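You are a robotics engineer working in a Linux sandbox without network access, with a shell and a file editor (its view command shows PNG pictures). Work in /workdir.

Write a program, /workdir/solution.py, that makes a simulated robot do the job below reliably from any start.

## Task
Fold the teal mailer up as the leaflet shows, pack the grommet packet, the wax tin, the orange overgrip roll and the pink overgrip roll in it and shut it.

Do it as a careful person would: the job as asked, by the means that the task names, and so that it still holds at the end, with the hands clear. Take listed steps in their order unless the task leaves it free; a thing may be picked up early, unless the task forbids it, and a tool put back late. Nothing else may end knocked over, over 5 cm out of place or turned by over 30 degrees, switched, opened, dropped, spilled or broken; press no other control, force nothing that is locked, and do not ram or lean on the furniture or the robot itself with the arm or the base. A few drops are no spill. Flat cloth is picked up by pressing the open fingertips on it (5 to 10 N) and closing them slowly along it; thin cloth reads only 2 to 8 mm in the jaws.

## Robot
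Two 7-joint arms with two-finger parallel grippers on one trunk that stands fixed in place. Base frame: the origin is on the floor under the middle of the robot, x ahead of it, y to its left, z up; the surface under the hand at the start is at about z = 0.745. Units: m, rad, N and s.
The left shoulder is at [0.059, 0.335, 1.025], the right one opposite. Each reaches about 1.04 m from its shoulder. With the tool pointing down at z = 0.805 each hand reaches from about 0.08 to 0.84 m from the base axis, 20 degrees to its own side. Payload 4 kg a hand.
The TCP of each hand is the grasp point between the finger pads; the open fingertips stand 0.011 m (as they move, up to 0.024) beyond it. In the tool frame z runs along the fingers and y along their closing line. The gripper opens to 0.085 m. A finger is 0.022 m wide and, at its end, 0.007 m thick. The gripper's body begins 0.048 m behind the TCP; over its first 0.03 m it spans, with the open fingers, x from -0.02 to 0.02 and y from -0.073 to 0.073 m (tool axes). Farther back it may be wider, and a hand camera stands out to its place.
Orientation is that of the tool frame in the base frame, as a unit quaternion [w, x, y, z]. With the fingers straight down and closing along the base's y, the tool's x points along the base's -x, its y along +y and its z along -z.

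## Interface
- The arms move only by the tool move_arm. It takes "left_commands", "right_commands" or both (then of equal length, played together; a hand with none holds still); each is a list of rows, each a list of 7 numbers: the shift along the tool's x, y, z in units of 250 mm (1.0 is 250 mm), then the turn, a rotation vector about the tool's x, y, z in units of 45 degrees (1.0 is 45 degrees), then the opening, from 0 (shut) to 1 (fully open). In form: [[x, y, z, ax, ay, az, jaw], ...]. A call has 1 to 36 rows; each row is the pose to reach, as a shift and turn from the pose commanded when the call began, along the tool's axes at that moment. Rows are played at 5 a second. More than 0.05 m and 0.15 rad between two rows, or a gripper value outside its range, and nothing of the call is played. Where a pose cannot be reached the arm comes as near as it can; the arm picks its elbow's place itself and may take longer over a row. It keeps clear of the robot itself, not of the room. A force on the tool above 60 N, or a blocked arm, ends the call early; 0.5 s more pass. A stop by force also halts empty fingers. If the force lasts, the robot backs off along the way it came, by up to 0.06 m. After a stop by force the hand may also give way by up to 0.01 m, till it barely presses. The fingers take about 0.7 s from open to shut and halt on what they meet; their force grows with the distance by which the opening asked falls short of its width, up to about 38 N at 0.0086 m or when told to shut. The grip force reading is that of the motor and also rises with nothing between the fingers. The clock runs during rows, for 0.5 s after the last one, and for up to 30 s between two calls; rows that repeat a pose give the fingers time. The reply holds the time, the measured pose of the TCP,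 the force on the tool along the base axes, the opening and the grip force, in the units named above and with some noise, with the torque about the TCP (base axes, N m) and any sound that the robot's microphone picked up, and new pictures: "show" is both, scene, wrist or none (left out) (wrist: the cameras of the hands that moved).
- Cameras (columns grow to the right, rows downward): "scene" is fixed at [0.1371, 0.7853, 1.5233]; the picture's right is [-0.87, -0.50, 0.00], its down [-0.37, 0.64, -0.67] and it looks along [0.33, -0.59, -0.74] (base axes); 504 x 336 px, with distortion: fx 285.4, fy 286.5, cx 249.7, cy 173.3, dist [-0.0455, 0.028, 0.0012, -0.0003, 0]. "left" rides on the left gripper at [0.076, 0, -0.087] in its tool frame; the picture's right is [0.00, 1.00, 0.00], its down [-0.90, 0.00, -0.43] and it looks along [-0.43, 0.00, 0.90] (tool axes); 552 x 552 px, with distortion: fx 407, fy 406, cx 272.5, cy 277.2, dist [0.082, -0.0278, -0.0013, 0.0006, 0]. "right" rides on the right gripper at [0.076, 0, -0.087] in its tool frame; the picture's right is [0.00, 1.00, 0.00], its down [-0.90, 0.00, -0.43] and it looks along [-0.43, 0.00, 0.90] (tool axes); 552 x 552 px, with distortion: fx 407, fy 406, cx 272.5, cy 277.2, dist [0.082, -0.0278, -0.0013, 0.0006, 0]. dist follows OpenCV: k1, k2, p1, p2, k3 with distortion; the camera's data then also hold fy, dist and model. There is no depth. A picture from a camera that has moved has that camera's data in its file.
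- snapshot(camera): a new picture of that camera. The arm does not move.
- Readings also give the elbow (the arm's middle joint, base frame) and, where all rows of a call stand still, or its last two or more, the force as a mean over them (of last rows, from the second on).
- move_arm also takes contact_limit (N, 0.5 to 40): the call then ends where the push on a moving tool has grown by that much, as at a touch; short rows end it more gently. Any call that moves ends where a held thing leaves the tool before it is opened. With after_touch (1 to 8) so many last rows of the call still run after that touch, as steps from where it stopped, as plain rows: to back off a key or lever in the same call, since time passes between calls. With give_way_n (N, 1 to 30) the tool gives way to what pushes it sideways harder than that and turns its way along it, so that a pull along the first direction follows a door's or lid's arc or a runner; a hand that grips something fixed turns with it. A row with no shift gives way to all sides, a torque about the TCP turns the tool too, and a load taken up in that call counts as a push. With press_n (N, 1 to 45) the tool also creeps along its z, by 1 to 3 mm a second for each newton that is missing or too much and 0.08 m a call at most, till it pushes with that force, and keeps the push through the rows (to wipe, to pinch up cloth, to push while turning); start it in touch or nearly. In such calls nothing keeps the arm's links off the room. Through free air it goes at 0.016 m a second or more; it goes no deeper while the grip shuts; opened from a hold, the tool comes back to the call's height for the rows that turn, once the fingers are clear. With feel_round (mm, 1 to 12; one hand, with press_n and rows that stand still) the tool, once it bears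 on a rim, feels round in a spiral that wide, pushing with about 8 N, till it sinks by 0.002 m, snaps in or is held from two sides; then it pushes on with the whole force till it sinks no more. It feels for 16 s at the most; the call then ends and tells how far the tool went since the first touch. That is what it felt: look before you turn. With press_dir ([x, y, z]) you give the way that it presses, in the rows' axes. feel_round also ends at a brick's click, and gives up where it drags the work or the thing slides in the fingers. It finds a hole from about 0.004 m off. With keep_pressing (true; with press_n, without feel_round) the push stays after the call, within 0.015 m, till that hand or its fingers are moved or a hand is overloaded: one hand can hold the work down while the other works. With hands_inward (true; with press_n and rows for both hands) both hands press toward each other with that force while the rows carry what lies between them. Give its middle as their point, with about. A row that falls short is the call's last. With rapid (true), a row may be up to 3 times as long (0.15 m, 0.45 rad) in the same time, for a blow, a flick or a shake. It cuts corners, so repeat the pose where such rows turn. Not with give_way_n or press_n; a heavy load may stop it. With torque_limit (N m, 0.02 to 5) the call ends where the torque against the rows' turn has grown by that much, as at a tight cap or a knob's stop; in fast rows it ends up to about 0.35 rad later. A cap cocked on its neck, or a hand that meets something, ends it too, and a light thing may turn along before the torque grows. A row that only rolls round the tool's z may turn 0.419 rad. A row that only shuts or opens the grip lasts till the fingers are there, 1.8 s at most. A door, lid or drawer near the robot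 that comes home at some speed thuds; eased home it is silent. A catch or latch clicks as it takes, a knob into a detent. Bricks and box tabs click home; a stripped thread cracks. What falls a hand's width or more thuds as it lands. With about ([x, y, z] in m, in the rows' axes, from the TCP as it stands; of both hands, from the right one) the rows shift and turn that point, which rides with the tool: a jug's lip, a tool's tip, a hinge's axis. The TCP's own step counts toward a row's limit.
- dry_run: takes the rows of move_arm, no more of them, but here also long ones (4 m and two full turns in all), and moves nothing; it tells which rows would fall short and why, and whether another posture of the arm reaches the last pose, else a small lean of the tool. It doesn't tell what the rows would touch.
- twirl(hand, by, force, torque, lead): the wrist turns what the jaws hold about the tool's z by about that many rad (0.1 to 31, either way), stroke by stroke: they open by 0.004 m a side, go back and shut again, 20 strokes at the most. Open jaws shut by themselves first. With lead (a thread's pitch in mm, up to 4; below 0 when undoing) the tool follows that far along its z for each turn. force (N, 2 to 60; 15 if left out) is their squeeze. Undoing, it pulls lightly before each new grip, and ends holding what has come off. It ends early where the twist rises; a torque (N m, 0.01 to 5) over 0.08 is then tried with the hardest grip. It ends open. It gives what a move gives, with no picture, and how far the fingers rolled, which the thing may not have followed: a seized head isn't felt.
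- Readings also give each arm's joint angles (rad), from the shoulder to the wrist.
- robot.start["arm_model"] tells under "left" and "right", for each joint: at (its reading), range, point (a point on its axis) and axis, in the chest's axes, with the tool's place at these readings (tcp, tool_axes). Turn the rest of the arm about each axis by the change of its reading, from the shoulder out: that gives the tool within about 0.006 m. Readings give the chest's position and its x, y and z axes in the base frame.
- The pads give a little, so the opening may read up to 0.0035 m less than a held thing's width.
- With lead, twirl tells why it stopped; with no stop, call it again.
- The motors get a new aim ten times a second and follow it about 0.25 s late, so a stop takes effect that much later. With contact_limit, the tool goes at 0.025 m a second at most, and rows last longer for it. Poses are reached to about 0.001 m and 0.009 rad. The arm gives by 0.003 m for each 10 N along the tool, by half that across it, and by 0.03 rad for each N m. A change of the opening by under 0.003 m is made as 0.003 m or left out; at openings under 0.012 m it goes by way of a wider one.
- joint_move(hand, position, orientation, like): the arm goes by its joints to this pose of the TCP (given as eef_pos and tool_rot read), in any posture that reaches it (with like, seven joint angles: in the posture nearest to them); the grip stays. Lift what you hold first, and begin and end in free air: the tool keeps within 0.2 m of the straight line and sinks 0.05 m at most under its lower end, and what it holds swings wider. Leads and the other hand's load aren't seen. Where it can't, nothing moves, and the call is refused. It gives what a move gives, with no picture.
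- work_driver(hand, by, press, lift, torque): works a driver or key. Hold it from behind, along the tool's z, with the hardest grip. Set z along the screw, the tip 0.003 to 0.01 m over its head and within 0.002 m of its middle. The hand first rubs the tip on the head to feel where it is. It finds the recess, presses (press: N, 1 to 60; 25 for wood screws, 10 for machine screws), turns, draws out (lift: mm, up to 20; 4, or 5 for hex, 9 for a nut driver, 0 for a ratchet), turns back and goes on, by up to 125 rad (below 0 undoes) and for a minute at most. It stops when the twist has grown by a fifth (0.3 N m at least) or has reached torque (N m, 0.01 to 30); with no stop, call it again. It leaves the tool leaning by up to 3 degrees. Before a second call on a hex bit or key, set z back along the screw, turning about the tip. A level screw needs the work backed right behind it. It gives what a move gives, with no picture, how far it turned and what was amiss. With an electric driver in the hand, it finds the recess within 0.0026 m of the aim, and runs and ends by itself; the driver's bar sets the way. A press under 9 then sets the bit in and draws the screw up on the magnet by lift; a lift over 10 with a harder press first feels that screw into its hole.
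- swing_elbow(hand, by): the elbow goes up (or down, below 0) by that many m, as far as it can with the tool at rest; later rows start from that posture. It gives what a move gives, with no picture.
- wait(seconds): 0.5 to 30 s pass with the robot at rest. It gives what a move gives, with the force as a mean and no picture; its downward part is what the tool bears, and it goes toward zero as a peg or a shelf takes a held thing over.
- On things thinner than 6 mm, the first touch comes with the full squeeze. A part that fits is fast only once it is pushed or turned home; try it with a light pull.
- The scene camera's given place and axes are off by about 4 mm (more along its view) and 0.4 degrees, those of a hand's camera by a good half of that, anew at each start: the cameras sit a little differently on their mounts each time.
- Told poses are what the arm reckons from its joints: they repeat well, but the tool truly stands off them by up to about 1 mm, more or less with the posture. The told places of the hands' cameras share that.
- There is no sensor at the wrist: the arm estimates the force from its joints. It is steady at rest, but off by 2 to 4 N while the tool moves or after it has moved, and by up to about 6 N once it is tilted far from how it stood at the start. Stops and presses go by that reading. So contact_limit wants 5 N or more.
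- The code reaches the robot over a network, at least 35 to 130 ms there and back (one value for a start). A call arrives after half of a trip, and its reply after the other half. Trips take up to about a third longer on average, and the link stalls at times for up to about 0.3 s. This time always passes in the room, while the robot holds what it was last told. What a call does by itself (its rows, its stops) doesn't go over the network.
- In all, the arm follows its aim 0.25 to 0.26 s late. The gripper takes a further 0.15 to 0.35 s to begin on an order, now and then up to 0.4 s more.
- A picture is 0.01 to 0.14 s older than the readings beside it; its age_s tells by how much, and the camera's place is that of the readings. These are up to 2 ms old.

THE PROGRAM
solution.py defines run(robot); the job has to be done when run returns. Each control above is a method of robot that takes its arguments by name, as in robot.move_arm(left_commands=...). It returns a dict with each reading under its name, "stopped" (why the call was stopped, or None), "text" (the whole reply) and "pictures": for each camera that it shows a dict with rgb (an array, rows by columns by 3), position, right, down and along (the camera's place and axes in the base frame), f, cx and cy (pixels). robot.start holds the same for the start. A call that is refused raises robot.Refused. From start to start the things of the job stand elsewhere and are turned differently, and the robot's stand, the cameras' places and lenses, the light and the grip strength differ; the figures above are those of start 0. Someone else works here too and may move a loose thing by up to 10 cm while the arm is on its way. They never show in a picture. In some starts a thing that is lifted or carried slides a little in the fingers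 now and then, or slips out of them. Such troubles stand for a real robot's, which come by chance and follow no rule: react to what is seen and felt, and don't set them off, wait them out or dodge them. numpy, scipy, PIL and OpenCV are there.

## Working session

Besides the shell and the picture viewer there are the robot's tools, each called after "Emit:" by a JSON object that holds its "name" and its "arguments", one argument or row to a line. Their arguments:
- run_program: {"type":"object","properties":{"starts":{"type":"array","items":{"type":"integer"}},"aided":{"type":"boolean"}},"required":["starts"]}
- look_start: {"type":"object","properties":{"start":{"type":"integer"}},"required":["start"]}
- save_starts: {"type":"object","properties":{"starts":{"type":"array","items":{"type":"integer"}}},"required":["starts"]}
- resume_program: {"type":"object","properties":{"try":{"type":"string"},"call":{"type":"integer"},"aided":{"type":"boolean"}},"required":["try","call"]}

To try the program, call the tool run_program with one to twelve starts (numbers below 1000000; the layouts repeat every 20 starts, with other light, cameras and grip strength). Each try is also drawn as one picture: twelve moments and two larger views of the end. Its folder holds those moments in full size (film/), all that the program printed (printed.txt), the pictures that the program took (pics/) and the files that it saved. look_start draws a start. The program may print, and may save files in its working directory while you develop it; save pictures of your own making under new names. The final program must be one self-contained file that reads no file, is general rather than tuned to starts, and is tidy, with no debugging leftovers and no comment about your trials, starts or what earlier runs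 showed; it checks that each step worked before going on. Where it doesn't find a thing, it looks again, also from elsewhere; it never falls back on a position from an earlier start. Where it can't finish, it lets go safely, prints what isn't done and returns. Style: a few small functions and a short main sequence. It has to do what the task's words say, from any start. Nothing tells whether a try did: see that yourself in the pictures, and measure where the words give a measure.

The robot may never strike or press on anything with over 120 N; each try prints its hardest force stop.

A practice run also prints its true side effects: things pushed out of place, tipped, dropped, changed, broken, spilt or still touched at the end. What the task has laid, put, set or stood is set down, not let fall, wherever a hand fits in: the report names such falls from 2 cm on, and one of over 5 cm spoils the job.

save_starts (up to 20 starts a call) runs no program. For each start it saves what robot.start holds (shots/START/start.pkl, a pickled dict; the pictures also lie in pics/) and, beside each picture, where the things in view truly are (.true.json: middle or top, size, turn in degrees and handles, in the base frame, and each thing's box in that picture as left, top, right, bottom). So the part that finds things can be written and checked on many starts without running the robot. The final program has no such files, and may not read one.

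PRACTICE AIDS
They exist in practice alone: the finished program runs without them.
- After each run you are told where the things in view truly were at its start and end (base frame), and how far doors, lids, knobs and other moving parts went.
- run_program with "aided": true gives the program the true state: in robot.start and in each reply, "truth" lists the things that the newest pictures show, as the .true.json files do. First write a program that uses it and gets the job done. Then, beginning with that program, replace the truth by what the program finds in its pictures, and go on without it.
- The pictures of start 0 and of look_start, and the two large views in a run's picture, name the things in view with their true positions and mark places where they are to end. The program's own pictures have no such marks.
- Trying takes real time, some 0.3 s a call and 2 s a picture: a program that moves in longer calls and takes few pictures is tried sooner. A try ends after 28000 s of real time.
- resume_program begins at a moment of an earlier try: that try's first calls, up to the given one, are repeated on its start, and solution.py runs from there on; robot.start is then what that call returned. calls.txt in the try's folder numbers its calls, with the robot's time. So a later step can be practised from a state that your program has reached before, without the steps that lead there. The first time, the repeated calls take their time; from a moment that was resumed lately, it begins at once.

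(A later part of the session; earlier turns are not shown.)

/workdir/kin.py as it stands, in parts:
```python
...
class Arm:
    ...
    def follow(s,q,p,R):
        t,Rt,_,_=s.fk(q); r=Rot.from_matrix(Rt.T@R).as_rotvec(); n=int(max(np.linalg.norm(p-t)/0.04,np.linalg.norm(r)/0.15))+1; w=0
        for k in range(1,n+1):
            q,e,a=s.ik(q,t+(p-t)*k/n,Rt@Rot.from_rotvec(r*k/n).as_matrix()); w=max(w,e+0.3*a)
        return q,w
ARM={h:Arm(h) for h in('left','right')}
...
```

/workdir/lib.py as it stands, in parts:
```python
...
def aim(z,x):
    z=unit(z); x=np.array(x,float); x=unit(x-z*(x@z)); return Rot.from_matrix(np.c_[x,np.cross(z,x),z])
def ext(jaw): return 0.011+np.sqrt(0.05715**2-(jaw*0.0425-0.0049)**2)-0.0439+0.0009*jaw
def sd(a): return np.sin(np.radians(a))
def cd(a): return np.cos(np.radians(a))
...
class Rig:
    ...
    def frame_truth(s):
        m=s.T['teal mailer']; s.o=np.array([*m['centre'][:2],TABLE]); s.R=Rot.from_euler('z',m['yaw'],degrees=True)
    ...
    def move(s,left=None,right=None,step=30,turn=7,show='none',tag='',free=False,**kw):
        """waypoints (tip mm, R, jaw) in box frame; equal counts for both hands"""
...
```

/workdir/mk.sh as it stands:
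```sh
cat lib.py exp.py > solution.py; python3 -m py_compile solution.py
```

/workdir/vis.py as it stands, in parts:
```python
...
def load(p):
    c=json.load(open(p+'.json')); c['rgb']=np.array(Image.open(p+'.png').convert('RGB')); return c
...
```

View /workdir/v/a.png

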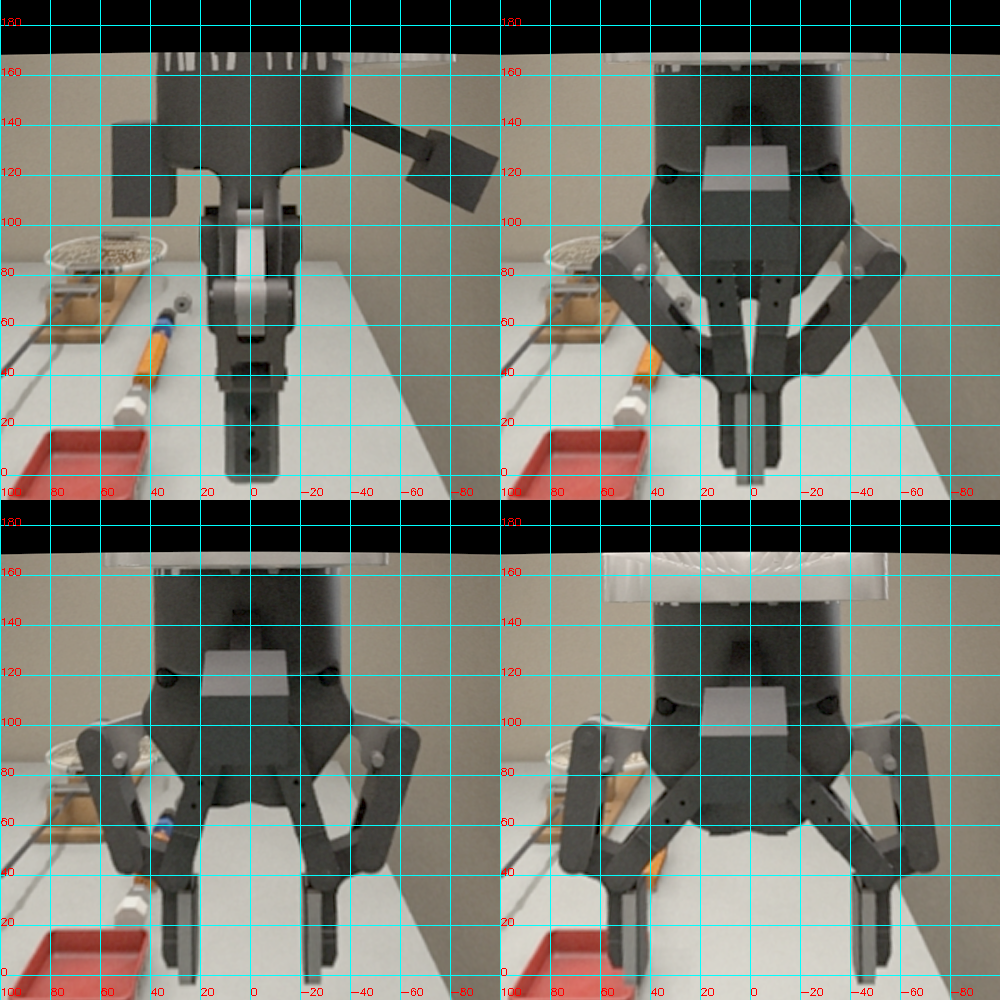

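```bash
cd /workdir
cat > col.py <<'E'
import numpy as np
from scipy.spatial.transform import Rotation as Rot
from scipy.spatial import cKDTree
from lib import aim,sd,cd,ext,unit
from kin import ARM
def prism(poly,x0,x1,d=4):
    P=np.array(poly,float); out=[]
    for a,b in zip(P,np.roll(P,-1,0)):
        n=int(np.linalg.norm(b-a)/d)+1; out+= [a+(b-a)*k/n for k in range(n)]
    E=np.array(out); pts=[np.c_[np.full(len(E),x),E] for x in np.linspace(x0,x1,int((x1-x0)/d)+2)]
    G=np.stack(np.meshgrid(np.arange(P[:,0].min(),P[:,0].max(),d),np.arange(P[:,1].min(),P[:,1].max(),d)),-1).reshape(-1,2); G=G[sdf(P,G)<0]
    return np.vstack(pts+[np.c_[np.full(len(G),x),G] for x in(x0,x1)])
def sdf(P,Q):
    d=np.full(len(Q),1e9); ins=np.zeros(len(Q),bool)
    for a,b in zip(P,np.roll(P,-1,0)):
        e=b-a; t=np.clip((Q-a)@e/(e@e),0,1); d=np.minimum(d,np.linalg.norm(Q-a-t[:,None]*e,axis=1))
        if a[1]!=b[1]: ins^=((a[1]>Q[:,1])!=(b[1]>Q[:,1]))&(Q[:,0]<a[0]+(Q[:,1]-a[1])*e[0]/e[1])
    return np.where(ins,-d,d)
def rect(a,b,c,d): return [(a,c),(b,c),(b,d),(a,d)]
def cyl(r,h0,h1,d=7):
    a=np.arange(0,2*np.pi,d/r); return np.vstack([np.c_[r*np.cos(a),r*np.sin(a),0*a+h] for h in np.arange(h0,h1,d)])
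_c={}
def grip(jaw):
    jaw=round(jaw,2)
    if jaw in _c: return _c[jaw]
    g=jaw*42.5; s=(ext(jaw)-ext(0))*1000; k=62+13*np.sqrt(jaw); kh=86+(103+13-86)*jaw**0.7+s
    m=lambda P:np.vstack([P,P*[1,-1,1]])
    parts={'pad':m(prism(rect(g,g+6.5,0,37),-11,11,2.5)),'back':m(prism(rect(g+6.5,g+12.5,6,41),-10,10,3)),
     'link':m(prism([(g+1,38),(g+14,40),(g+30,44),(k,kh-3),(k-3,kh+6),(40,104+s),(8,80+s)],-14,14)),
     'link2':m(prism([(g*.7+2,60+s/2),(g*.7+18,60+s/2),(k-20,kh),(20,105+s),(2,85+s)],-19.5,19.5,5)),
     'palm':prism([(-20,72+s),(20,72+s),(42,104+s),(38,125+s),(-38,125+s),(-42,104+s)],-16,16,5),
     'body':cyl(38,125+s,168+s),'box':prism(rect(-16,16,106+s,143+s),-55,-30,6),
     'cam':np.vstack([prism(rect(-16,16,108+s,141+s),62,99,6),prism(rect(-5,5,130+s,152+s),36,62,6)]),
     'wrist':np.vstack([cyl(46,168+s,380+s,9),prism(rect(-46,46,168+s,200+s),0,80,8)])}
    _c[jaw]={n:P*[1,1,-1] for n,P in parts.items()}; return _c[jaw]
def hand(tip,R,jaw): return {n:R.apply(P)+tip for n,P in grip(jaw).items()}
EAR=[(0,2.5),(58,2.5),(62,6.5),(62,44.5),(37,58.5),(0,60.5)]
WING=[(0,2),(18.6,8.5),(30.6,23.5),(42.6,41.5),(53,59),(53,104),(0,122.5)]
def panels(B=0,F=0,L=0,K=0,**a):
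    """name -> (origin, u, v, polygon); mid-plane"""
    X=np.array([1.,0,0]);Y=np.array([0,1.,0]);Z=np.array([0,0,1.]); o={}
    o['base']=(Z*1.5,X,Y,rect(-103,103,-66.5,66.5))
    d=lambda e,t:e*cd(t)+Z*sd(t); n=lambda e,t:-e*sd(t)+Z*cd(t)
    pb=Y*66.5+Z*1.5; pf=-Y*66.5+Z*1.5; pl=pb+63*d(Y,B); pk=pl+129.5*d(Y,B+L)
    o['B']=(pb,X,d(Y,B),rect(-100,100,0,63)); o['F']=(pf,X,d(-Y,F),rect(-100,100,0,61.5))
    o['L']=(pl,X,d(Y,B+L),rect(-92.4,92.4,0,129.5)); o['K']=(pk,X,d(Y,B+L+K),[(-87.4,0),(87.4,0),(87.4,40),(81,51),(68,56.5),(-68,56.5),(-81,51),(-87.4,40)])
    for k,s in(('l',-1),('r',1)):
        g=lambda q:a.get(k+q,a.get(q,0)); e=s*X
        o[k+'be']=(pb+100*e,e*cd(g('be'))+n(Y,B)*sd(g('be')),d(Y,B),EAR); o[k+'fe']=(pf+100*e,e*cd(g('fe'))+n(-Y,F)*sd(g('fe')),d(-Y,F),EAR)
        o[k+'W']=(pl+92.4*e,e*cd(g('W'))+n(Y,B+L)*sd(g('W')),d(Y,B+L),WING)
        po=103.2*e+1.5*Z; pt=po+63.1*d(e,g('O')); pi=pt+6.7*d(e,g('O')+g('T'))
        o[k+'O']=(po,d(e,g('O')),Y,rect(0,63.1,-67.5,67.5)); o[k+'T']=(pt,d(e,g('O')+g('T')),Y,rect(0,6.7,-64,64))
        o[k+'I']=(pi,d(e,g('O')+g('T')+g('I')),Y,[(0,-63.5),(61.5,-60),(61.5,60),(0,63.5)])
    return o
def gaps(H,P,lim=12):
    out=[]
    for hn,Q in H.items():
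        z=Q[:,2].min()
        if z<lim: out.append((z,hn,'table'))
        for pn,(o,u,v,poly) in P.items():
            if pn=='base' and hn in('pad','back'): continue
            D=Q-o; w=D@np.cross(u,v); m=np.abs(w)<lim+2
            if not m.any(): continue
            s=sdf(np.array(poly,float),np.c_[D[m]@u,D[m]@v]); g=np.hypot(np.maximum(s,0),np.maximum(np.abs(w[m])-1.5,0)).min()
            if (s<0).any() and w[m][s<0].min()<-1.5 and w[m][s<0].max()>1.5 and g<1: g=max(s[np.abs(w[m])<3].min(),-min(-w[m][s<0].min(),w[m][s<0].max()))
            if g<lim: out.append((g,hn,pn))
    return sorted(out)
def fmt(G): return ' '.join('%s-%s:%.0f'%(a,b,g) for g,a,b in G)
def between(H1,H2):
    t=cKDTree(np.vstack(list(H2.values()))); return min((t.query(Q)[0].min(),n) for n,Q in H1.items())
def lean(az,el,roll=0):
    """hand lies from the tip toward azimuth az (deg from +X, ccw), elevation el; roll 0: camera on top"""
    d=np.array([cd(el)*cd(az),cd(el)*sd(az),sd(el)]); up=np.array([-sd(el)*cd(az),-sd(el)*sd(az),cd(el)])
    return aim(-d,up)*Rot.from_euler('z',roll,degrees=True)
import json
LAY=[];LEAF=[]
for i in range(20):
    T={}
    for c in ['scene','left','right']:
        for t in json.load(open(f'/workdir/shots/{i}/pics/000_{c}.true.json'))['things']: T[t['name']]=t
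    m=T['teal mailer']; LAY.append((*m['centre'][:2],m['yaw'])); LEAF.append(T.get('mailer leaflet'))
def reach(h,W,lay,q=None,shift=(0,0)):
    x,y,yaw=lay; Rb=Rot.from_euler('z',yaw,degrees=True); a=ARM[h]; q=a.q0 if q is None else q; E=[];Q=[]
    for tip,R,jaw in W:
        Rw=Rb*R; p=np.array([x+shift[0],y+shift[1],.745])+Rb.apply(np.array(tip)/1000)-Rw.apply([0,0,ext(jaw)])
        q,w=a.follow(q,p,Rw.as_matrix()); E.append(w); Q.append(q)
    return np.array(E),np.array(Q)
def reach_all(h,W,shift=(0,0),lays=(0,2,7,8,11,13,17,18)):
    a=ARM[h]
    for i in lays:
        E,Q=reach(h,W,LAY[i],shift=shift); m=np.minimum(Q-a.lim[:,0],a.lim[:,1]-Q)
        print(i,LAY[i],'err',{k:round(e*1000) for k,e in enumerate(E) if e>0.002},'margin',m.min(0).round(2))
E
python3 - <<'E'
from col import *
print([l for l in LEAF if l][:3])
for i,(l,m) in enumerate(zip(LEAF,LAY)):
    if l:
        Rb=Rot.from_euler('z',m[2],degrees=True); print(i,m,(Rb.inv().apply(np.array(l['centre'])-[m[0],m[1],.745])*1000).round(),l['yaw']-m[2])
E
grep -l . runs/*/log.txt | head -20; grep -h "I=" runs/00[4-9]*/log.txt | head -20
```

```text
[{'name': 'mailer leaflet', 'centre': [0.794, 0.224, 0.878], 'size': [0.42, 0.193, 0.265], 'yaw': -88.0, 'tilt': 0, 'foot_top_z': [0.745, 1.01], 'box': [413, 384, 560, 563]}]
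16 (0.357, 0.196, -90.0) [-28. 437. 133.] 2.0
runs/003_start10/log.txt
runs/004_start16/log.txt
runs/005_start16/log.txt
runs/006_start16/log.txt
runs/007_start16/log.txt
runs/008_start16/log.txt
runs/009_start16/log.txt
runs/010_start16/log.txt
runs/011_start16/log.txt
runs/012_start11/log.txt
runs/013_start11/log.txt
runs/014_start11/log.txt
runs/015_start11/log.txt
runs/016_start11/log.txt
   TRUE ([0.357, 0.196, 0.746], -90.0, 0) B=0 F=0 L=0 lI=0 lO=0 lT=0 lbe=0 lfe=0 rO=0 rT=0 rfe=0
   TRUE ([0.357, 0.196, 0.746], -90.0, 0) B=0 F=0 L=0 lI=0 lO=0 lT=0 lW=0 lbe=0 lfe=0 rfe=0
   TRUE ([0.357, 0.196, 0.746], -90.0, 0) B=0 F=0 L=0 lI=0 lO=0 lT=0 lbe=0 lfe=0 rO=0 rfe=0
   TRUE ([0.357, 0.196, 0.746], -90.0, 0) B=0 F=0 L=0 lI=0 lO=0 lT=0 lbe=0 lfe=0 rO=0 rfe=0
   TRUE ([0.357, 0.196, 0.746], -90.0, 0) B=0 F=0 L=0 lI=0 lO=0 lT=0 lbe=0 lfe=0 rO=0 rfe=0
   TRUE ([0.357, 0.196, 0.746], -90.0, 0) B=0 F=0 L=0 lI=0 lO=0 lT=0 lbe=0 lfe=0 rO=0 rfe=0
   TRUE ([0.357, 0.196, 0.746], -90.0, 0) B=0 F=0 L=0 lI=0 lO=0 lT=0 lbe=0 lfe=0 rO=0 rfe=0
   TRUE ([0.357, 0.196, 0.746], -90.0, 0) B=0 F=0 lO=0 lT=0 lbe=0 rI=0 rO=0 rT=0 rbe=0 rfe=0
   TRUE ([0.357, 0.196, 0.746], -90.0, 0) B=0 F=0 L=0 lI=0 lO=0 lT=0 lbe=0 lfe=0 rO=0 rfe=0
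   TRUE ([0.357, 0.196, 0.746], -90.0, 0) B=0 F=0 L=0 lI=0 lO=0 lT=0 lbe=0 lfe=0 rO=0 rfe=0
   TRUE ([0.357, 0.196, 0.746], -90.0, 0) B=0 F=0 L=0 lI=0 lO=0 lT=0 lbe=0 lfe=0 rO=0 rfe=0
```

```bash
cd /workdir; cat > /tmp/c.py <<'E'
import sys; sys.path.insert(0,'/workdir')
from col import *
P=panels(B=141,L=0,K=0)
P.pop('F');
for X in (0,-40):
  for az in (-45,-60):
    for el in (28,33,38):
      out=[]
      for roll in (-90,-60,-40,-20,0,20,40,60,90):
        R=lean(az,el,roll); H=hand(np.array([X,-38,0.]),R,0); z=3-H['pad'][:,2].min(); H=hand(np.array([X,-38,z]),R,0)
        H.pop('pad');H.pop('back'); G=gaps(H,P,25); out.append('%d:%s'%(roll,fmt(G[:1])))
      print(X,az,el,*out)
E
time python3 /tmp/c.py
```

```text
0 -45 28 -90:link-table:-7 -60:link-L:-3 -40:link-L:-4 -20:cam-K:-21 0:cam-K:-27 20:cam-K:-18 40:cam-L:-17 60:cam-rW:-26 90:link-table:-7
0 -45 33 -90:link-L:-5 -60:link-L:-9 -40:link-L:-10 -20:cam-K:-25 0:cam-K:-21 20:cam-K:-14 40:cam-L:-7 60:cam-rW:-22 90:link-L:-5
0 -45 38 -90:link-L:-11 -60:link-L:-15 -40:link-L:-16 -20:cam-K:-19 0:cam-K:-12 20:wrist-K:-10 40:wrist-K:-11 60:cam-rW:-13 90:cam-rW:-16
0 -60 28 -90:link-table:-7 -60:link-table:-2 -40:cam-K:2 -20:cam-K:-18 0:cam-K:-27 20:cam-K:-26 40:cam-K:-15 60:cam-rW:-15 90:link-table:-7
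0 -60 33 -90:link-L:0 -60:link-L:-3 -40:cam-K:-5 -20:cam-K:-26 0:cam-K:-27 20:cam-K:-26 40:cam-K:-20 60:cam-rW:-20 90:link-L:0
0 -60 38 -90:link-L:-7 -60:link-L:-10 -40:cam-K:-16 -20:cam-K:-25 0:cam-K:-19 20:cam-K:-15 40:cam-K:-17 60:cam-L:-20 90:link-L:-7
-40 -45 28 -90:link-table:-7 -60:link-L:-3 -40:wrist-K:-8 -20:wrist-K:-24 0:cam-K:-27 20:cam-K:-24 40:cam-L:-26 60:cam-L:-26 90:link-table:-7
-40 -45 33 -90:link-L:-5 -60:link-L:-9 -40:wrist-K:-20 -20:wrist-K:-26 0:wrist-K:-27 20:wrist-K:-26 40:wrist-K:-27 60:wrist-K:-25 90:wrist-K:-15
-40 -45 38 -90:link-L:-11 -60:link-L:-15 -40:wrist-K:-26 -20:wrist-K:-27 0:wrist-K:-26 20:wrist-K:-27 40:wrist-K:-27 60:wrist-K:-26 90:wrist-K:-26
-40 -60 28 -90:link-table:-7 -60:link-table:-2 -40:cam-K:2 -20:cam-K:-18 0:cam-K:-27 20:cam-K:-27 40:cam-K:-25 60:cam-L:-15 90:link-table:-7
-40 -60 33 -90:link-L:0 -60:link-L:-3 -40:cam-K:-5 -20:cam-K:-26 0:cam-K:-27 20:cam-K:-26 40:cam-K:-26 60:cam-L:-24 90:wrist-K:-3
-40 -60 38 -90:link-L:-7 -60:link-L:-10 -40:cam-K:-16 -20:cam-K:-25 0:wrist-K:-22 20:wrist-K:-24 40:wrist-K:-23 60:wrist-K:-22 90:wrist-K:-17
real	0m1.971s
user	0m2.079s
sys	0m0.019s
```

```bash
cd /workdir; cat > /tmp/c.py <<'E'
import sys; sys.path.insert(0,'/workdir')
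from col import *
for az in (-35,-45,-55):
    for el in (30,34,38,42):
      out=[]
      for roll in (-90,-70,-50,-35):
        R=lean(az,el,roll); H=hand(np.array([10,-43,0.]),R,0); z=3-H['pad'][:,2].min(); H=hand(np.array([10,-43,z]),R,0)
        H.pop('pad');H.pop('back'); low=min(Q[:,2].min() for Q in H.values())-3
        for L in range(0,-40,-2):
            P=panels(B=141,L=L,K=0); G=[g for g in gaps(H,{k:P[k] for k in('L','K','rW','lW')},3) if g[2]!='table']
            if not G: break
        out.append('%d: low%.0f L%d |'%(roll,low,L))
      print(az,el,*out)
E
time python3 /tmp/c.py
```

```text
-35 30 -90: low-7 L-6 | -70: low-5 L-10 | -50: low3 L-10 | -35: low8 L-12 |
-35 34 -90: low0 L-8 | -70: low2 L-14 | -50: low8 L-14 | -35: low11 L-14 |
-35 38 -90: low7 L-10 | -70: low9 L-16 | -50: low11 L-16 | -35: low15 L-18 |
-35 42 -90: low12 L-14 | -70: low12 L-18 | -50: low15 L-20 | -35: low18 L-20 |
-45 30 -90: low-7 L-2 | -70: low-5 L-6 | -50: low3 L-6 | -35: low8 L-6 |
-45 34 -90: low0 L-6 | -70: low2 L-8 | -50: low8 L-10 | -35: low11 L-10 |
-45 38 -90: low7 L-8 | -70: low9 L-12 | -50: low11 L-12 | -35: low15 L-14 |
-45 42 -90: low12 L-12 | -70: low12 L-14 | -50: low15 L-16 | -35: low18 L-16 |
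-55 30 -90: low-7 L0 | -70: low-5 L-2 | -50: low3 L-2 | -35: low8 L-4 |
-55 34 -90: low0 L-4 | -70: low2 L-4 | -50: low8 L-6 | -35: low11 L-6 |
-55 38 -90: low7 L-6 | -70: low9 L-8 | -50: low11 L-8 | -35: low15 L-10 |
-55 42 -90: low12 L-10 | -70: low12 L-10 | -50: low15 L-12 | -35: low18 L-14 |
real	0m1.206s
user	0m1.356s
sys	0m0.040s
```

```bash
cd /workdir; cat > chain.py <<'E'
import numpy as np
from lib import sd,cd
class Hinge:
    def __init__(s,w): s.k=4.6e-3*w*np.pi/180*1000; s.rest=0   # Nmm/deg
    def ang(s,M):
        e=M/s.k; return s.rest+e if e<=0.41*(s.rest/0.59+13.3)+7.85 else (e-7.85)/0.41
    def set(s,t): s.rest=max(s.rest,0.59*(t-13.3))
def solve(H,Ls,F,sc,fdir=None,t0=None):
    t=np.zeros(len(H)) if t0 is None else t0.copy(); S=np.r_[0,np.cumsum(Ls)]
    for it in range(400):
        a=np.cumsum(t); P=np.vstack([[0,0],np.cumsum(np.c_[cd(a),sd(a)]*np.array(Ls)[:,None],0)])
        j=min(np.searchsorted(S,sc)-1,len(H)-1); C=P[j]+(sc-S[j])*np.array([cd(a[j]),sd(a[j])])
        d=a[j]+90 if fdir is None else fdir; f=np.array([cd(d),sd(d)])
        m=np.array([(C-P[i])[0]*f[1]-(C-P[i])[1]*f[0] if i<=j else 0 for i in range(len(H))])
        Fm=H[0].k*(0.41*F+7.85 if F>13.3 else F)/m[0] if m[0]>1e-3 else 0
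        n=np.array([F]+[H[i].ang(Fm*m[i]) for i in range(1,len(H))]); t+=0.3*(n-t)
    for h,x in zip(H,t): h.set(x)
    return t,C,Fm
if __name__=='__main__':
    H=[Hinge(200),Hinge(185),Hinge(175)]; Ls=[63,129.5,56.5]; t=np.array([1.,1,0])
    for B in (1,3,6,10,14,20,26,32,38,44):
        t,C,F=solve(H,Ls,B,249,180,t); print(t.round(1),(C+[66.5,1.5]).round(1),round(F,1),'slope',t.sum().round())
    for B,s in ((46,225),(50,195),(54,160),(60,130),(66,100),(72,80),(78,63)):
        t,C,F=solve(H,Ls,B,s,None,t); print(s,t.round(1),(C+[66.5,1.5]).round(1),round(F,1),'slope',t[:2].sum().round())
E
python3 chain.py
```

```text
[1.  0.9 0.3] [315.4   9.2] 2.1 slope 2.0
[3.  2.8 1. ] [314.4  24.5] 2.1 slope 7.0
[6.  5.6 2. ] [311.   47.2] 2.1 slope 14.0
[10.   9.2  3.3] [303.   76.8] 2.1 slope 23.0
[14.  12.5  4.4] [292.  103.5] 2.1 slope 31.0
[20.  16.5  5.1] [272.1 137.5] 1.9 slope 42.0
[26.  21.7  5.7] [244.1 170.2] 1.8 slope 53.0
[32.  26.7  6.3] [211.1 196.7] 1.7 slope 65.0
[38.  31.5  6.8] [174.9 216.5] 1.8 slope 76.0
[44.  36.   7.3] [136.9 229.2] 1.8 slope 87.0
225 [46.  35.7  4.7] [131.1 207.4] 2.0 slope 82.0
195 [50.  35.5  0.4] [117.3 181.4] 2.5 slope 86.0
160 [54.  34.5  0. ] [106.  149.4] 3.2 slope 89.0
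130 [60. 33.  0.] [ 94.5 123. ] 4.3 slope 93.0
100 [66.  28.5  0. ] [89.2 95.9] 6.1 slope 95.0
80 [72.  22.5  0. ] [84.6 78.4] 8.0 slope 95.0
63 [78.  13.4  0. ] [79.6 63.1] 10.2 slope 91.0
```

```bash
cd /workdir; cat >> col.py <<'E'
def tilt(ax,ay,xdir):
    """hand leans by ax deg toward +X and ay deg toward +Y"""
    return aim([-np.tan(np.radians(ax)),-np.tan(np.radians(ay)),-1],xdir)
def leaflet(H,foot):
    return min(((foot-Q[:,1])*sd(54)+Q[:,2]*cd(54)).min() for Q in H.values())
E
cat > /tmp/c.py <<'E'
import sys; sys.path.insert(0,'/workdir')
from col import *
Yd=[0,1,0]
S=[((0,0,0),(323.5,1),0,0),((10,9,3),(311,70),0,0),((20,16,5),(280,128),0,0),((32,27,6),(220,184),-5,3),((40,33,7),(175,200),-12,12),((46,35,5),(141,200),-18,22),((54,34,0),(118,150),-25,28),((66,28,0),(100,96),-30,30),((78,20,0),(90,58),-30,32),((100,15,0),(69,56),-25,20),((120,12,0),(50,50),-20,5),((140,-8,0),(32,42),-15,-10)]
hold=hand(np.array([10,-43,13.]),lean(-45,36,-50),0)
W=[([0,100,250],aim([0,0,-1],[1,0,0]),0),([0,250,150],aim([0,0,-1],Yd),0)]
for (B,L,K),(y,z),ax,ay in S:
    R=tilt(ax,ay,Yd); H=hand(np.array([0,y,z]),R,0); W.append(([0,y,z],R,0))
    print(B,fmt(gaps(H,panels(B=B,L=L,K=K),12)),'| leaf %.0f'%leaflet(H,325+35),'hold %.0f'%between(H,hold)[0])
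reach_all('left',W,(-0.035,0))
reach_all('right',[([150,-40,200],aim([0,0,-1],[-1,0,0]),0),([60,-90,90],lean(-45,36,-50),0),([10,-43,13],lean(-45,36,-50),0)],(-0.035,0))
print(lean(-45,36,-50).as_matrix().round(2))
E
time python3 /tmp/c.py
```

```text
0 pad-K:0 pad-table:1 back-K:4 back-table:7 | leaf 14 hold 314
10 pad-K:-4 back-K:0 | leaf 64 hold 312
20 pad-K:-6 back-K:-2 | leaf 123 hold 302
32 back-K:0 pad-K:0 | leaf 196 hold 271
40 pad-K:3 back-K:4 | leaf 218 hold 237
46 pad-K:-2 back-K:0 link-K:8 | leaf 222 hold 209
54 pad-L:0 back-L:3 back-K:10 pad-K:10 | leaf 199 hold 170
66 pad-L:0 back-L:3 | leaf 178 hold 144
78 pad-B:0 pad-L:0 back-L:3 back-B:3 | leaf 160 hold 124
100 pad-B:0 pad-L:2 back-B:3 back-L:5 | leaf 199 hold 103
120 pad-B:0 back-B:1 pad-L:3 back-L:5 | leaf 245 hold 82
140 pad-B:0 pad-L:1 back-B:1 back-L:2 | leaf 281 hold 58
0 (0.356, 0.292, -71.0) err {13: 11} margin [2.47 1.29 2.52 0.   2.48 0.58 1.88]
2 (0.363, 0.178, -99.0) err {} margin [2.7  1.19 2.65 0.12 2.46 0.49 1.87]
7 (0.459, 0.258, -84.0) err {} margin [2.83 1.02 2.8  0.32 2.5  0.33 1.81]
8 (0.361, 0.313, -85.0) err {} margin [2.44 1.26 2.62 0.05 2.35 0.49 1.66]
11 (0.457, 0.202, -92.0) err {} margin [2.8  0.97 2.76 0.36 2.57 0.3  1.83]
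13 (0.365, 0.25, -101.0) err {} margin [2.7  1.23 2.64 0.11 2.49 0.46 1.65]
17 (0.366, 0.119, -108.0) err {} margin [2.54 1.1  2.63 0.22 2.57 0.42 1.9 ]
18 (0.457, 0.237, -79.0) err {} margin [2.83 1.04 2.81 0.29 2.44 0.39 1.92]
0 (0.356, 0.292, -71.0) err {} margin [1.27 1.15 2.39 0.17 2.83 0.75 2.36]
2 (0.363, 0.178, -99.0) err {} margin [1.22 1.24 2.68 0.2  0.81 0.93 0.71]
7 (0.459, 0.258, -84.0) err {} margin [1.25 1.08 2.22 0.25 2.85 0.73 2.42]
8 (0.361, 0.313, -85.0) err {} margin [0.76 0.85 1.86 0.38 2.51 0.75 2.29]
11 (0.457, 0.202, -92.0) err {} margin [0.99 0.93 1.93 0.16 2.73 0.83 2.53]
13 (0.365, 0.25, -101.0) err {} margin [0.97 1.17 2.52 0.46 1.02 0.85 0.81]
17 (0.366, 0.119, -108.0) err {} margin [1.29 1.24 2.64 0.2  1.03 0.98 0.74]
18 (0.457, 0.237, -79.0) err {} margin [1.58 1.19 2.55 0.16 2.85 0.75 2.3 ]
[[-0.81  0.14 -0.57]
 [-0.27  0.77  0.57]
 [ 0.52  0.62 -0.59]]
real	0m1.520s
user	0m1.662s
sys	0m0.038s
```

```bash
cd /workdir; cat >> lib.py <<'E'
def lean(az,el,roll=0):
    d=np.array([cd(el)*cd(az),cd(el)*sd(az),sd(el)]); up=np.array([-sd(el)*cd(az),-sd(el)*sd(az),cd(el)])
    return aim(-d,up)*Rot.from_euler('z',roll,degrees=True)
def tilt(ax,ay,cam):
    return aim([-np.tan(np.radians(ax)),-np.tan(np.radians(ay)),-1],[cd(cam),sd(cam),0])
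def low(R,jaw=0):
    "height of tip centre when lowest pad corner touches"
    m=R.as_matrix(); return 11*abs(m[2,0])+(6.5+42.5*jaw)*abs(m[2,1])
E
cat > exp.py <<'E'
def main(robot):
    r=Rig(robot); r.frame_truth()
    r.move(left=[([0,0,150],tilt(0,0,0),0),([0,0,60],tilt(0,0,90),0)],free=True)
    V=tilt(0,0,90)
    r.move(left=[([0,0,12],V,0)],free=True)
    r.move(left=[([0,0,6],V,0)],free=True)
    r.move(left=[([0,0,4],V,0)]*5,press_n=25,tag='press')
    z=r.tip('left')[2]
    r.move(left=[([-10,-20,z],V,0)],step=1.5,press_n=25,tag='drag',show='scene')
    r.move(left=[([-20,-45,z],V,0)],step=6,press_n=25,tag='drag',show='scene')
    r.move(left=[([-20,-45,50],V,0)],free=True,show='scene')
    r.frame_truth()
    Rh=lean(-45,36,-50); zh=3+low(Rh)
    r.move(left=[([0,200,100],V,0),([0,331,30],V,0)],right=[([150,-40,200],tilt(0,0,-90),0),([40,-73,60],Rh,0)],free=True)
    r.move(right=[([10,-43,zh+12],Rh,0)],free=True)
    r.hold('right',[10,-43,zh],Rh)
    r.move(left=[([0,331,6],V,0)],free=True)
    r.move(left=[([0,331,-3],V,0)],contact_limit=6,step=1.5,tag='table')
    z=r.tip('left')[2]+0.8
    r.move(left=[([0,331,z],V,0)]*2)
    r.move(left=[([0,323,z],V,0)],step=2,show='scene')
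    S=[(322,20,0,0),(318,45,0,0),(311,70,0,0),(298,100,0,0),(280,128,0,0),(252,160,-2,1),(220,184,-5,3),(175,200,-12,12),(141,195,-18,22),(118,150,-25,28),(100,96,-30,30),(90,58,-30,32),(69,56,-25,20),(50,50,-20,8),(40,46,-18,3),(30,41,-15,0)]
    for i,(y,z,ax,ay) in enumerate(S):
        r.move(left=[([0,y,z],tilt(ax,ay,90),0)],step=6,turn=3,show='scene' if i in(0,2,4,6,8,9,10,11,12,13,14,15) else 'none')
    r.move(left=[([0,60,60],tilt(-25,20,90),0),([0,130,60],tilt(-30,32,90),0)],step=10,show='scene')
E
sh mk.sh
```

```text
(no output)
```

Emit:
{"name": "run_program", "arguments": {
  "starts": [11],
  "aided": true
}}

```text
start 11: the program ran to its end; ended at 64 s after 32 calls; force stops 0; side effects: ml box is still touched; picture: runs/017_start11/film.png
truly, at the start (base frame, m): teal mailer middle [0.457, 0.202, 0.746], turned -92.0 degrees; grommet packet middle [0.446, -0.135, 0.765], turned 1.0 degrees; teal mailer inside top [0.461, 0.201, 0.748], turned -92.0 degrees; wax tin middle [0.529, -0.139, 0.764], turned -3.0 degrees; orange overgrip roll middle [0.441, -0.235, 0.767], turned -3.0 degrees; pink overgrip roll middle [0.525, -0.239, 0.767], turned 17.0 degrees; order board middle [0.485, -0.185, 0.749], turned -3.0 degrees; teal mailer back wall middle [0.555, 0.197, 0.746], turned to -0.0 degrees (shut 90.0, open 0.0); teal mailer left outer wall middle [0.462, 0.336, 0.746], turned to 0.0 degrees (shut 90.0, open 0.0); teal mailer left back ear middle [0.559, 0.327, 0.746], turned to 0.0 degrees (shut 90.0, open 0.0); teal mailer front wall middle [0.359, 0.206, 0.746], turned to 0.0 degrees (shut 90.0, open 0.0); teal mailer left wall top middle [0.464, 0.371, 0.746], turned to 0.0 degrees (shut 90.0, open 0.0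); teal mailer lid middle [0.651, 0.193, 0.746], turned to 0.0 degrees (shut 90.0, open 0.0); teal mailer left front ear middle [0.365, 0.335, 0.746], turned to -0.0 degrees (shut 90.0, open 0.0); teal mailer right outer wall middle [0.451, 0.067, 0.746], turned to 0.0 degrees (shut 90.0, open 0.0); teal mailer right back ear middle [0.548, 0.068, 0.746], turned to 0.0 degrees (shut 90.0, open 0.0)
truly, at the end (base frame, m): teal mailer middle [0.427, 0.22, 0.746], turned -93.0 degrees; grommet packet middle [0.446, -0.135, 0.765], turned 1.0 degrees; teal mailer inside top [0.431, 0.219, 0.748], turned -93.0 degrees; wax tin middle [0.529, -0.139, 0.764], turned -3.0 degrees; orange overgrip roll middle [0.441, -0.235, 0.767], turned -3.0 degrees; pink overgrip roll middle [0.525, -0.239, 0.767], turned 17.0 degrees; teal mailer front wall middle [0.33, 0.225, 0.747], turned to 0.3 degrees (shut 90.0, open 0.0); teal mailer lid middle [0.621, 0.21, 0.757], turned to 9.4 degrees (shut 90.0, open 0.0); teal mailer back wall middle [0.525, 0.215, 0.746], turned to -0.0 degrees (shut 90.0, open 0.0); teal mailer right front ear middle [0.324, 0.095, 0.747], turned to 0.0 degrees (shut 90.0, open 0.0); teal mailer right outer wall middle [0.42, 0.085, 0.747], turned to 0.1 degrees (shut 90.0, open 0.0); teal mailer left lid wing middle [0.628, 0.325, 0.757], turned to 0.1 degrees (shut 90.0, open 0.0); teal mailer right lid wing middle [0.616, 0.095, 0.757], turned to 0.1 degrees (shut 90.0, open 0.0); teal mailer left back ear middle [0.53, 0.345, 0.747], turned to 0.0 degrees (shut 90.0, open 0.0); teal mailer tuck flap middle [0.712, 0.205, 0.773], turned to 0.7 degrees (shut 90.0, open 0.0); teal mailer right wall top middle [0.419, 0.05, 0.747], turned to -0.0 degrees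 (shut 90.0, open 0.0)
truly, parts that move: teal mailer back wall turns from 90 (shut) to 0 (open) degrees: -0 at the start, -0 to 9.1 on the way, -0 at the end; teal mailer left outer wall turns from 90 (shut) to 0 (open) degrees: 0 at the start, 0 to 0.3 on the way, 0.1 at the end; teal mailer left back ear turns from 90 (shut) to 0 (open) degrees: 0 at the start, 0 to 0 on the way, 0 at the end; teal mailer front wall turns from 90 (shut) to 0 (open) degrees: 0 at the start, 0 to 0.3 on the way, 0.3 at the end; teal mailer left wall top turns from 90 (shut) to 0 (open) degrees: 0 at the start, 0 to 0 on the way, -0 at the end; teal mailer lid turns from 90 (shut) to 0 (open) degrees: 0 at the start, 0 to 31.4 on the way, 9.4 at the end; teal mailer left front ear turns from 90 (shut) to 0 (open) degrees: -0 at the start, -0 to -0 on the way, 0 at the end; teal mailer right outer wall turns from 90 (shut) to 0 (open) degrees: 0 at the start, 0 to 0.1 on the way, 0.1 at the end
```

```bash
cd /workdir; d=$(ls -d runs/*|tail -1); cat $d/log.txt
```

```text
   TRUE ([0.457, 0.202, 0.746], -92.0, 0) 
#1  L[-0.2 -0.3 60.3] d[-0.2 -0.3  0.3] a0.3 F[-0. -1.  0.]
#2  L[-0.   0.1 11.6] d[-0.   0.1 -0.4] a0.5 F[ 1. -0.  0.]
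#3  L[0.5 0.5 6.1] d[0.5 0.5 0.1] a0.4 F[ 1. -0.  1.]
#4 press L[0.3 0.9 2.5] d[ 0.3  0.9 -1.5] a0.3 F[-1. -4. 25.]
#5 drag L[-4.7 -8.3  2.4] d[ 5.3 11.7 -0.1] a1.7 F[ 4. 11. 25.]
   TRUE ([0.45, 0.205, 0.746], -93.0, 0) 
#6 drag L[-21.3 -46.7   2.5] d[-1.3 -1.7  0. ] a0.4 F[ 5.  8. 24.]
   TRUE ([0.428, 0.216, 0.746], -93.0, 0) 
#7  L[-23.8 -53.9  37.4] d[ -3.8  -8.9 -12.6] a1.5 F[-0.  0. -2.]
   TRUE ([0.426, 0.217, 0.746], -93.0, 0) 
#8  L[ -0.1 330.4  28.6] d[-0.1 -0.6 -1.4] a0.5 F[-1.  1. -0.] R[ 40.  -73.1  60.3] d[ 0.  -0.1  0.3] a0.3 F[-2. -2. -2.]
#9  R[ 10.1 -42.5  23.9] d[ 0.1  0.5 -0.8] a0.5 F[-2. -2. -0.]
#10 near R[ 10.9 -43.1  17. ] d[ 0.9 -0.1  0.2] a0.4 F[-2. -2. -1.]
#11 hold R[  9.4 -42.3  10.2] d[-0.6  0.7 -4.5] a2.2 F[14. -9. 43.]
#12  L[ -0.  331.4   8.5] d[-0.   0.4  2.5] a0.2 F[-0. -0. -0.]
#13 table L[  0.6 330.7  -0.2] d[ 0.6 -0.3  2.8] a0.1 F[ 1. -1.  4.]
#14  L[  0.2 330.1  -0.2] d[ 0.2 -0.9 -0.8] a0.1 F[ 1. -2.  1.]
#15  L[  0.1 326.8   2.3] d[0.1 3.8 1.7] a0.8 F[ 1.  8. -2.]
   TRUE ([0.426, 0.218, 0.746], -93.0, 0) 
#16  L[  0.1 325.7  21.5] d[0.1 3.7 1.5] a0.7 F[ 0.  7. -2.]
   TRUE ([0.426, 0.218, 0.746], -93.0, 0) B=2.4 L=3.4
#17  L[ -0.4 321.7  47. ] d[-0.4  3.7  2. ] a0.8 F[-1.  6. -2.]
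#18  L[ -0.5 314.8  72.6] d[-0.5  3.8  2.6] a0.8 F[-1.  8.  1.]
   TRUE ([0.426, 0.218, 0.746], -93.0, 0) B=7.5 K=3.9 L=11.5
#19  L[ -0.7 301.4 103.2] d[-0.7  3.4  3.2] a0.8 F[1. 7. 1.]
#20  L[ -0.4 281.7 130.2] d[-0.4  1.7  2.2] a0.5 F[-1.  5. -0.]
   TRUE ([0.426, 0.218, 0.746], -93.0, 0) B=7.4 K=6.1 L=31.4
#21  L[ -0.9 252.4 158.9] d[-0.9  0.4 -1.1] a0.6 F[ 0. -0. -2.]
#22  L[ -0.9 219.8 183.2] d[-0.9 -0.2 -0.8] a0.1 F[-0.  1. -1.]
   TRUE ([0.426, 0.219, 0.746], -93.0, 0) K=0.7
#23  L[  0.3 174.6 197.8] d[ 0.3 -0.4 -2.2] a0.3 F[-1. -3. -1.]
#24  L[ -0.2 140.4 192.9] d[-0.2 -0.6 -2.1] a0.3 F[ 0. -2. -2.]
   TRUE ([0.427, 0.219, 0.746], -93.0, 0) 
#25  L[  0.1 118.1 147.7] d[ 0.1  0.1 -2.3] a0.5 F[-0. -2. -3.]
   TRUE ([0.427, 0.219, 0.746], -93.0, 0) L=9.4
#26  L[ -0.2 100.4  95.4] d[-0.2  0.4 -0.6] a0.3 F[ 1. -5. -3.]
   TRUE ([0.427, 0.219, 0.746], -93.0, 0) L=9.4
#27  L[ 0.6 89.7 56.4] d[ 0.6 -0.3 -1.6] a0.2 F[ 1. -1. -3.]
   TRUE ([0.427, 0.219, 0.746], -93.0, 0) L=9.4
#28  L[ 0.4 68.9 54.6] d[ 0.4 -0.1 -1.4] a0.3 F[-0. -1. -3.]
   TRUE ([0.427, 0.219, 0.746], -93.0, 0) L=9.4
#29  L[-0.  50.4 49.4] d[-0.   0.4 -0.6] a0.3 F[-2. -1. -3.]
   TRUE ([0.427, 0.219, 0.746], -93.0, 0) L=9.4
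#30  L[ 0.7 40.3 45. ] d[ 0.7  0.3 -1. ] a0.2 F[-0. -3. -2.]
   TRUE ([0.427, 0.22, 0.746], -93.0, 0) L=9.4
#31  L[ 0.  29.5 40.1] d[ 0.  -0.5 -0.9] a0.2 F[ 2. -2. -2.]
   TRUE ([0.427, 0.22, 0.746], -93.0, 0) L=9.4
#32  L[ -0.1 129.6  58.9] d[-0.1 -0.4 -1.1] a0.2 F[ 1. -4. -4.]
   TRUE ([0.427, 0.22, 0.746], -93.0, 0) K=0.7 L=9.4
```

```bash
cd /workdir
cat > exp.py <<'E'
def touch(r,h,x,y,R,z0=0):
    r.move(**{h:[([x,y,z0+5],R,0)]},free=True)
    r.move(**{h:[([x,y,z0-3],R,0)]},contact_limit=6,step=1.5,tag='table')
    return r.tip(h)[2]
def main(robot):
    r=Rig(robot); r.frame_truth(); D=tilt(0,0,-90); DR=tilt(12,0,-90)
    r.move(left=[([-205,82,100],D,0),([-205,82,8],D,0)],right=[([205,82,100],DR,0),([205,82,8],DR,0)],free=True)
    zl=touch(r,'left',-205,82,D); zr=touch(r,'right',205,82,DR)
    r.move(left=[([-205,82,zl+.3],D,0),([-207,73,zl+.3],D,0),([-219,38,zl+.3],D,0)],right=[([205,82,zr+.3],DR,0),([203,73,zr+.3],DR,0),([191,38,zr+.3],DR,0)],step=4)
    r.move(left=[([-219,45,20],D,0),([-150,100,100],tilt(0,0,0),0)],right=[([191,45,20],DR,0),([150,-40,150],D,0)],free=True,show='scene')
    r.frame_truth(); V=tilt(0,0,90)
    Rh=lean(-45,36,-50); zh=3+low(Rh)
    r.move(left=[([0,331,30],V,0)],right=[([40,-73,60],Rh,0)],free=True)
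    r.move(right=[([10,-43,zh+12],Rh,0)],free=True)
    r.hold('right',[10,-43,zh],Rh)
    z=touch(r,'left',0,331,V)-0.3
    r.move(left=[([0,323,z],V,0)],step=2)
    arc=lambda a,rad,dz=0:([0,77.5+rad*cd(a),rad*sd(a)+dz],V,0)
    r.move(left=[arc(a,245.5-a*a/160) for a in range(2,29,2)],show='scene')
    r.move(left=[([0,310,116],V,0),([0,331,60],V,0),([0,331,8],V,0)],show='scene')
    S=[(323,8,0,0),(321,25,0,0),(317,45,0,0),(309,70,0,0),(296,100,0,0),(277,128,0,1),(250,155,-2,3),(218,178,-5,6),(175,195,-12,14),(141,192,-18,22),(118,150,-25,28),(100,96,-30,30),(90,58,-30,32),(69,56,-25,20),(50,50,-20,8),(40,46,-18,3),(30,41,-15,0)]
    for i,(y,z,ax,ay) in enumerate(S):
        r.move(left=[([0,y,z],tilt(ax,ay,90),0)],step=6,turn=3,show='scene' if i in(3,5,7,9,10,11,12,13,14,15,16) else 'none')
    r.move(left=[([0,60,60],tilt(-25,20,90),0),([0,130,60],tilt(-30,32,90),0)],step=10,show='scene')
E
sh mk.sh
```

```text
(no output)
```

Emit:
{"name": "run_program", "arguments": {
  "starts": [11],
  "aided": true
}}

```text
start 11: the program ran to its end; ended at 66 s after 34 calls; force stops 0; side effects: ml box is still touched; ml box lid is still touched; picture: runs/018_start11/film.png
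truly, at the start (base frame, m): teal mailer middle [0.457, 0.202, 0.746], turned -92.0 degrees; grommet packet middle [0.446, -0.135, 0.765], turned 1.0 degrees; teal mailer inside top [0.461, 0.201, 0.748], turned -92.0 degrees; wax tin middle [0.529, -0.139, 0.764], turned -3.0 degrees; orange overgrip roll middle [0.441, -0.235, 0.767], turned -3.0 degrees; pink overgrip roll middle [0.525, -0.239, 0.767], turned 17.0 degrees; order board middle [0.485, -0.185, 0.749], turned -3.0 degrees; teal mailer back wall middle [0.555, 0.197, 0.746], turned to -0.0 degrees (shut 90.0, open 0.0); teal mailer left outer wall middle [0.462, 0.336, 0.746], turned to 0.0 degrees (shut 90.0, open 0.0); teal mailer left back ear middle [0.559, 0.327, 0.746], turned to 0.0 degrees (shut 90.0, open 0.0); teal mailer front wall middle [0.359, 0.206, 0.746], turned to 0.0 degrees (shut 90.0, open 0.0); teal mailer left wall top middle [0.464, 0.371, 0.746], turned to 0.0 degrees (shut 90.0, open 0.0); teal mailer lid middle [0.651, 0.193, 0.746], turned to 0.0 degrees (shut 90.0, open 0.0); teal mailer left front ear middle [0.365, 0.335, 0.746], turned to -0.0 degrees (shut 90.0, open 0.0); teal mailer right outer wall middle [0.451, 0.067, 0.746], turned to 0.0 degrees (shut 90.0, open 0.0); teal mailer right back ear middle [0.548, 0.068, 0.746], turned to 0.0 degrees (shut 90.0, open 0.0)
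truly, at the end (base frame, m): teal mailer middle [0.424, 0.21, 0.746], turned -92.0 degrees; grommet packet middle [0.446, -0.135, 0.765], turned 1.0 degrees; teal mailer inside top [0.428, 0.21, 0.748], turned -92.0 degrees; wax tin middle [0.529, -0.139, 0.764], turned -3.0 degrees; orange overgrip roll middle [0.441, -0.235, 0.767], turned -3.0 degrees; pink overgrip roll middle [0.525, -0.239, 0.767], turned 17.0 degrees; teal mailer lid middle [0.537, 0.206, 0.824], turned to 90.5 degrees (shut 90.0, open 0.0); teal mailer front wall middle [0.326, 0.214, 0.747], turned to 0.2 degrees (shut 90.0, open 0.0); teal mailer back wall middle [0.521, 0.206, 0.753], turned to 12.7 degrees (shut 90.0, open 0.0); teal mailer tuck flap middle [0.525, 0.206, 0.915], turned to -18.9 degrees (shut 90.0, open 0.0); teal mailer left lid wing middle [0.541, 0.321, 0.825], turned to -1.3 degrees (shut 90.0, open 0.0); teal mailer right front ear middle [0.322, 0.084, 0.747], turned to 0.1 degrees (shut 90.0, open 0.0); teal mailer right lid wing middle [0.532, 0.09, 0.825], turned to -1.3 degrees (shut 90.0, open 0.0); teal mailer right outer wall middle [0.418, 0.075, 0.747], turned to 0.1 degrees (shut 90.0, open 0.0); teal mailer left back ear middle [0.524, 0.336, 0.753], turned to 0.0 degrees (shut 90.0, open 0.0); teal mailer right wall top middle [0.417, 0.04, 0.747], turned to -0.0 degrees (shut 90.0, open 0.0)
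truly, parts that move: teal mailer back wall turns from 90 (shut) to 0 (open) degrees: -0 at the start, -0 to 35.1 on the way, 12.7 at the end; teal mailer left outer wall turns from 90 (shut) to 0 (open) degrees: 0 at the start, 0 to 0.1 on the way, 0.1 at the end; teal mailer left back ear turns from 90 (shut) to 0 (open) degrees: 0 at the start, 0 to 0 on the way, 0 at the end; teal mailer front wall turns from 90 (shut) to 0 (open) degrees: 0 at the start, 0 to 0.2 on the way, 0.2 at the end; teal mailer left wall top turns from 90 (shut) to 0 (open) degrees: 0 at the start, 0 to 0 on the way, -0 at the end; teal mailer lid turns from 90 (shut) to 0 (open) degrees: 0 at the start, 0 to 139.9 on the way, 90.5 at the end; teal mailer left front ear turns from 90 (shut) to 0 (open) degrees: -0 at the start, -0 to -0 on the way, 0 at the end; teal mailer right outer wall turns from 90 (shut) to 0 (open) degrees: 0 at the start, 0 to 0.1 on the way, 0.1 at the end
```

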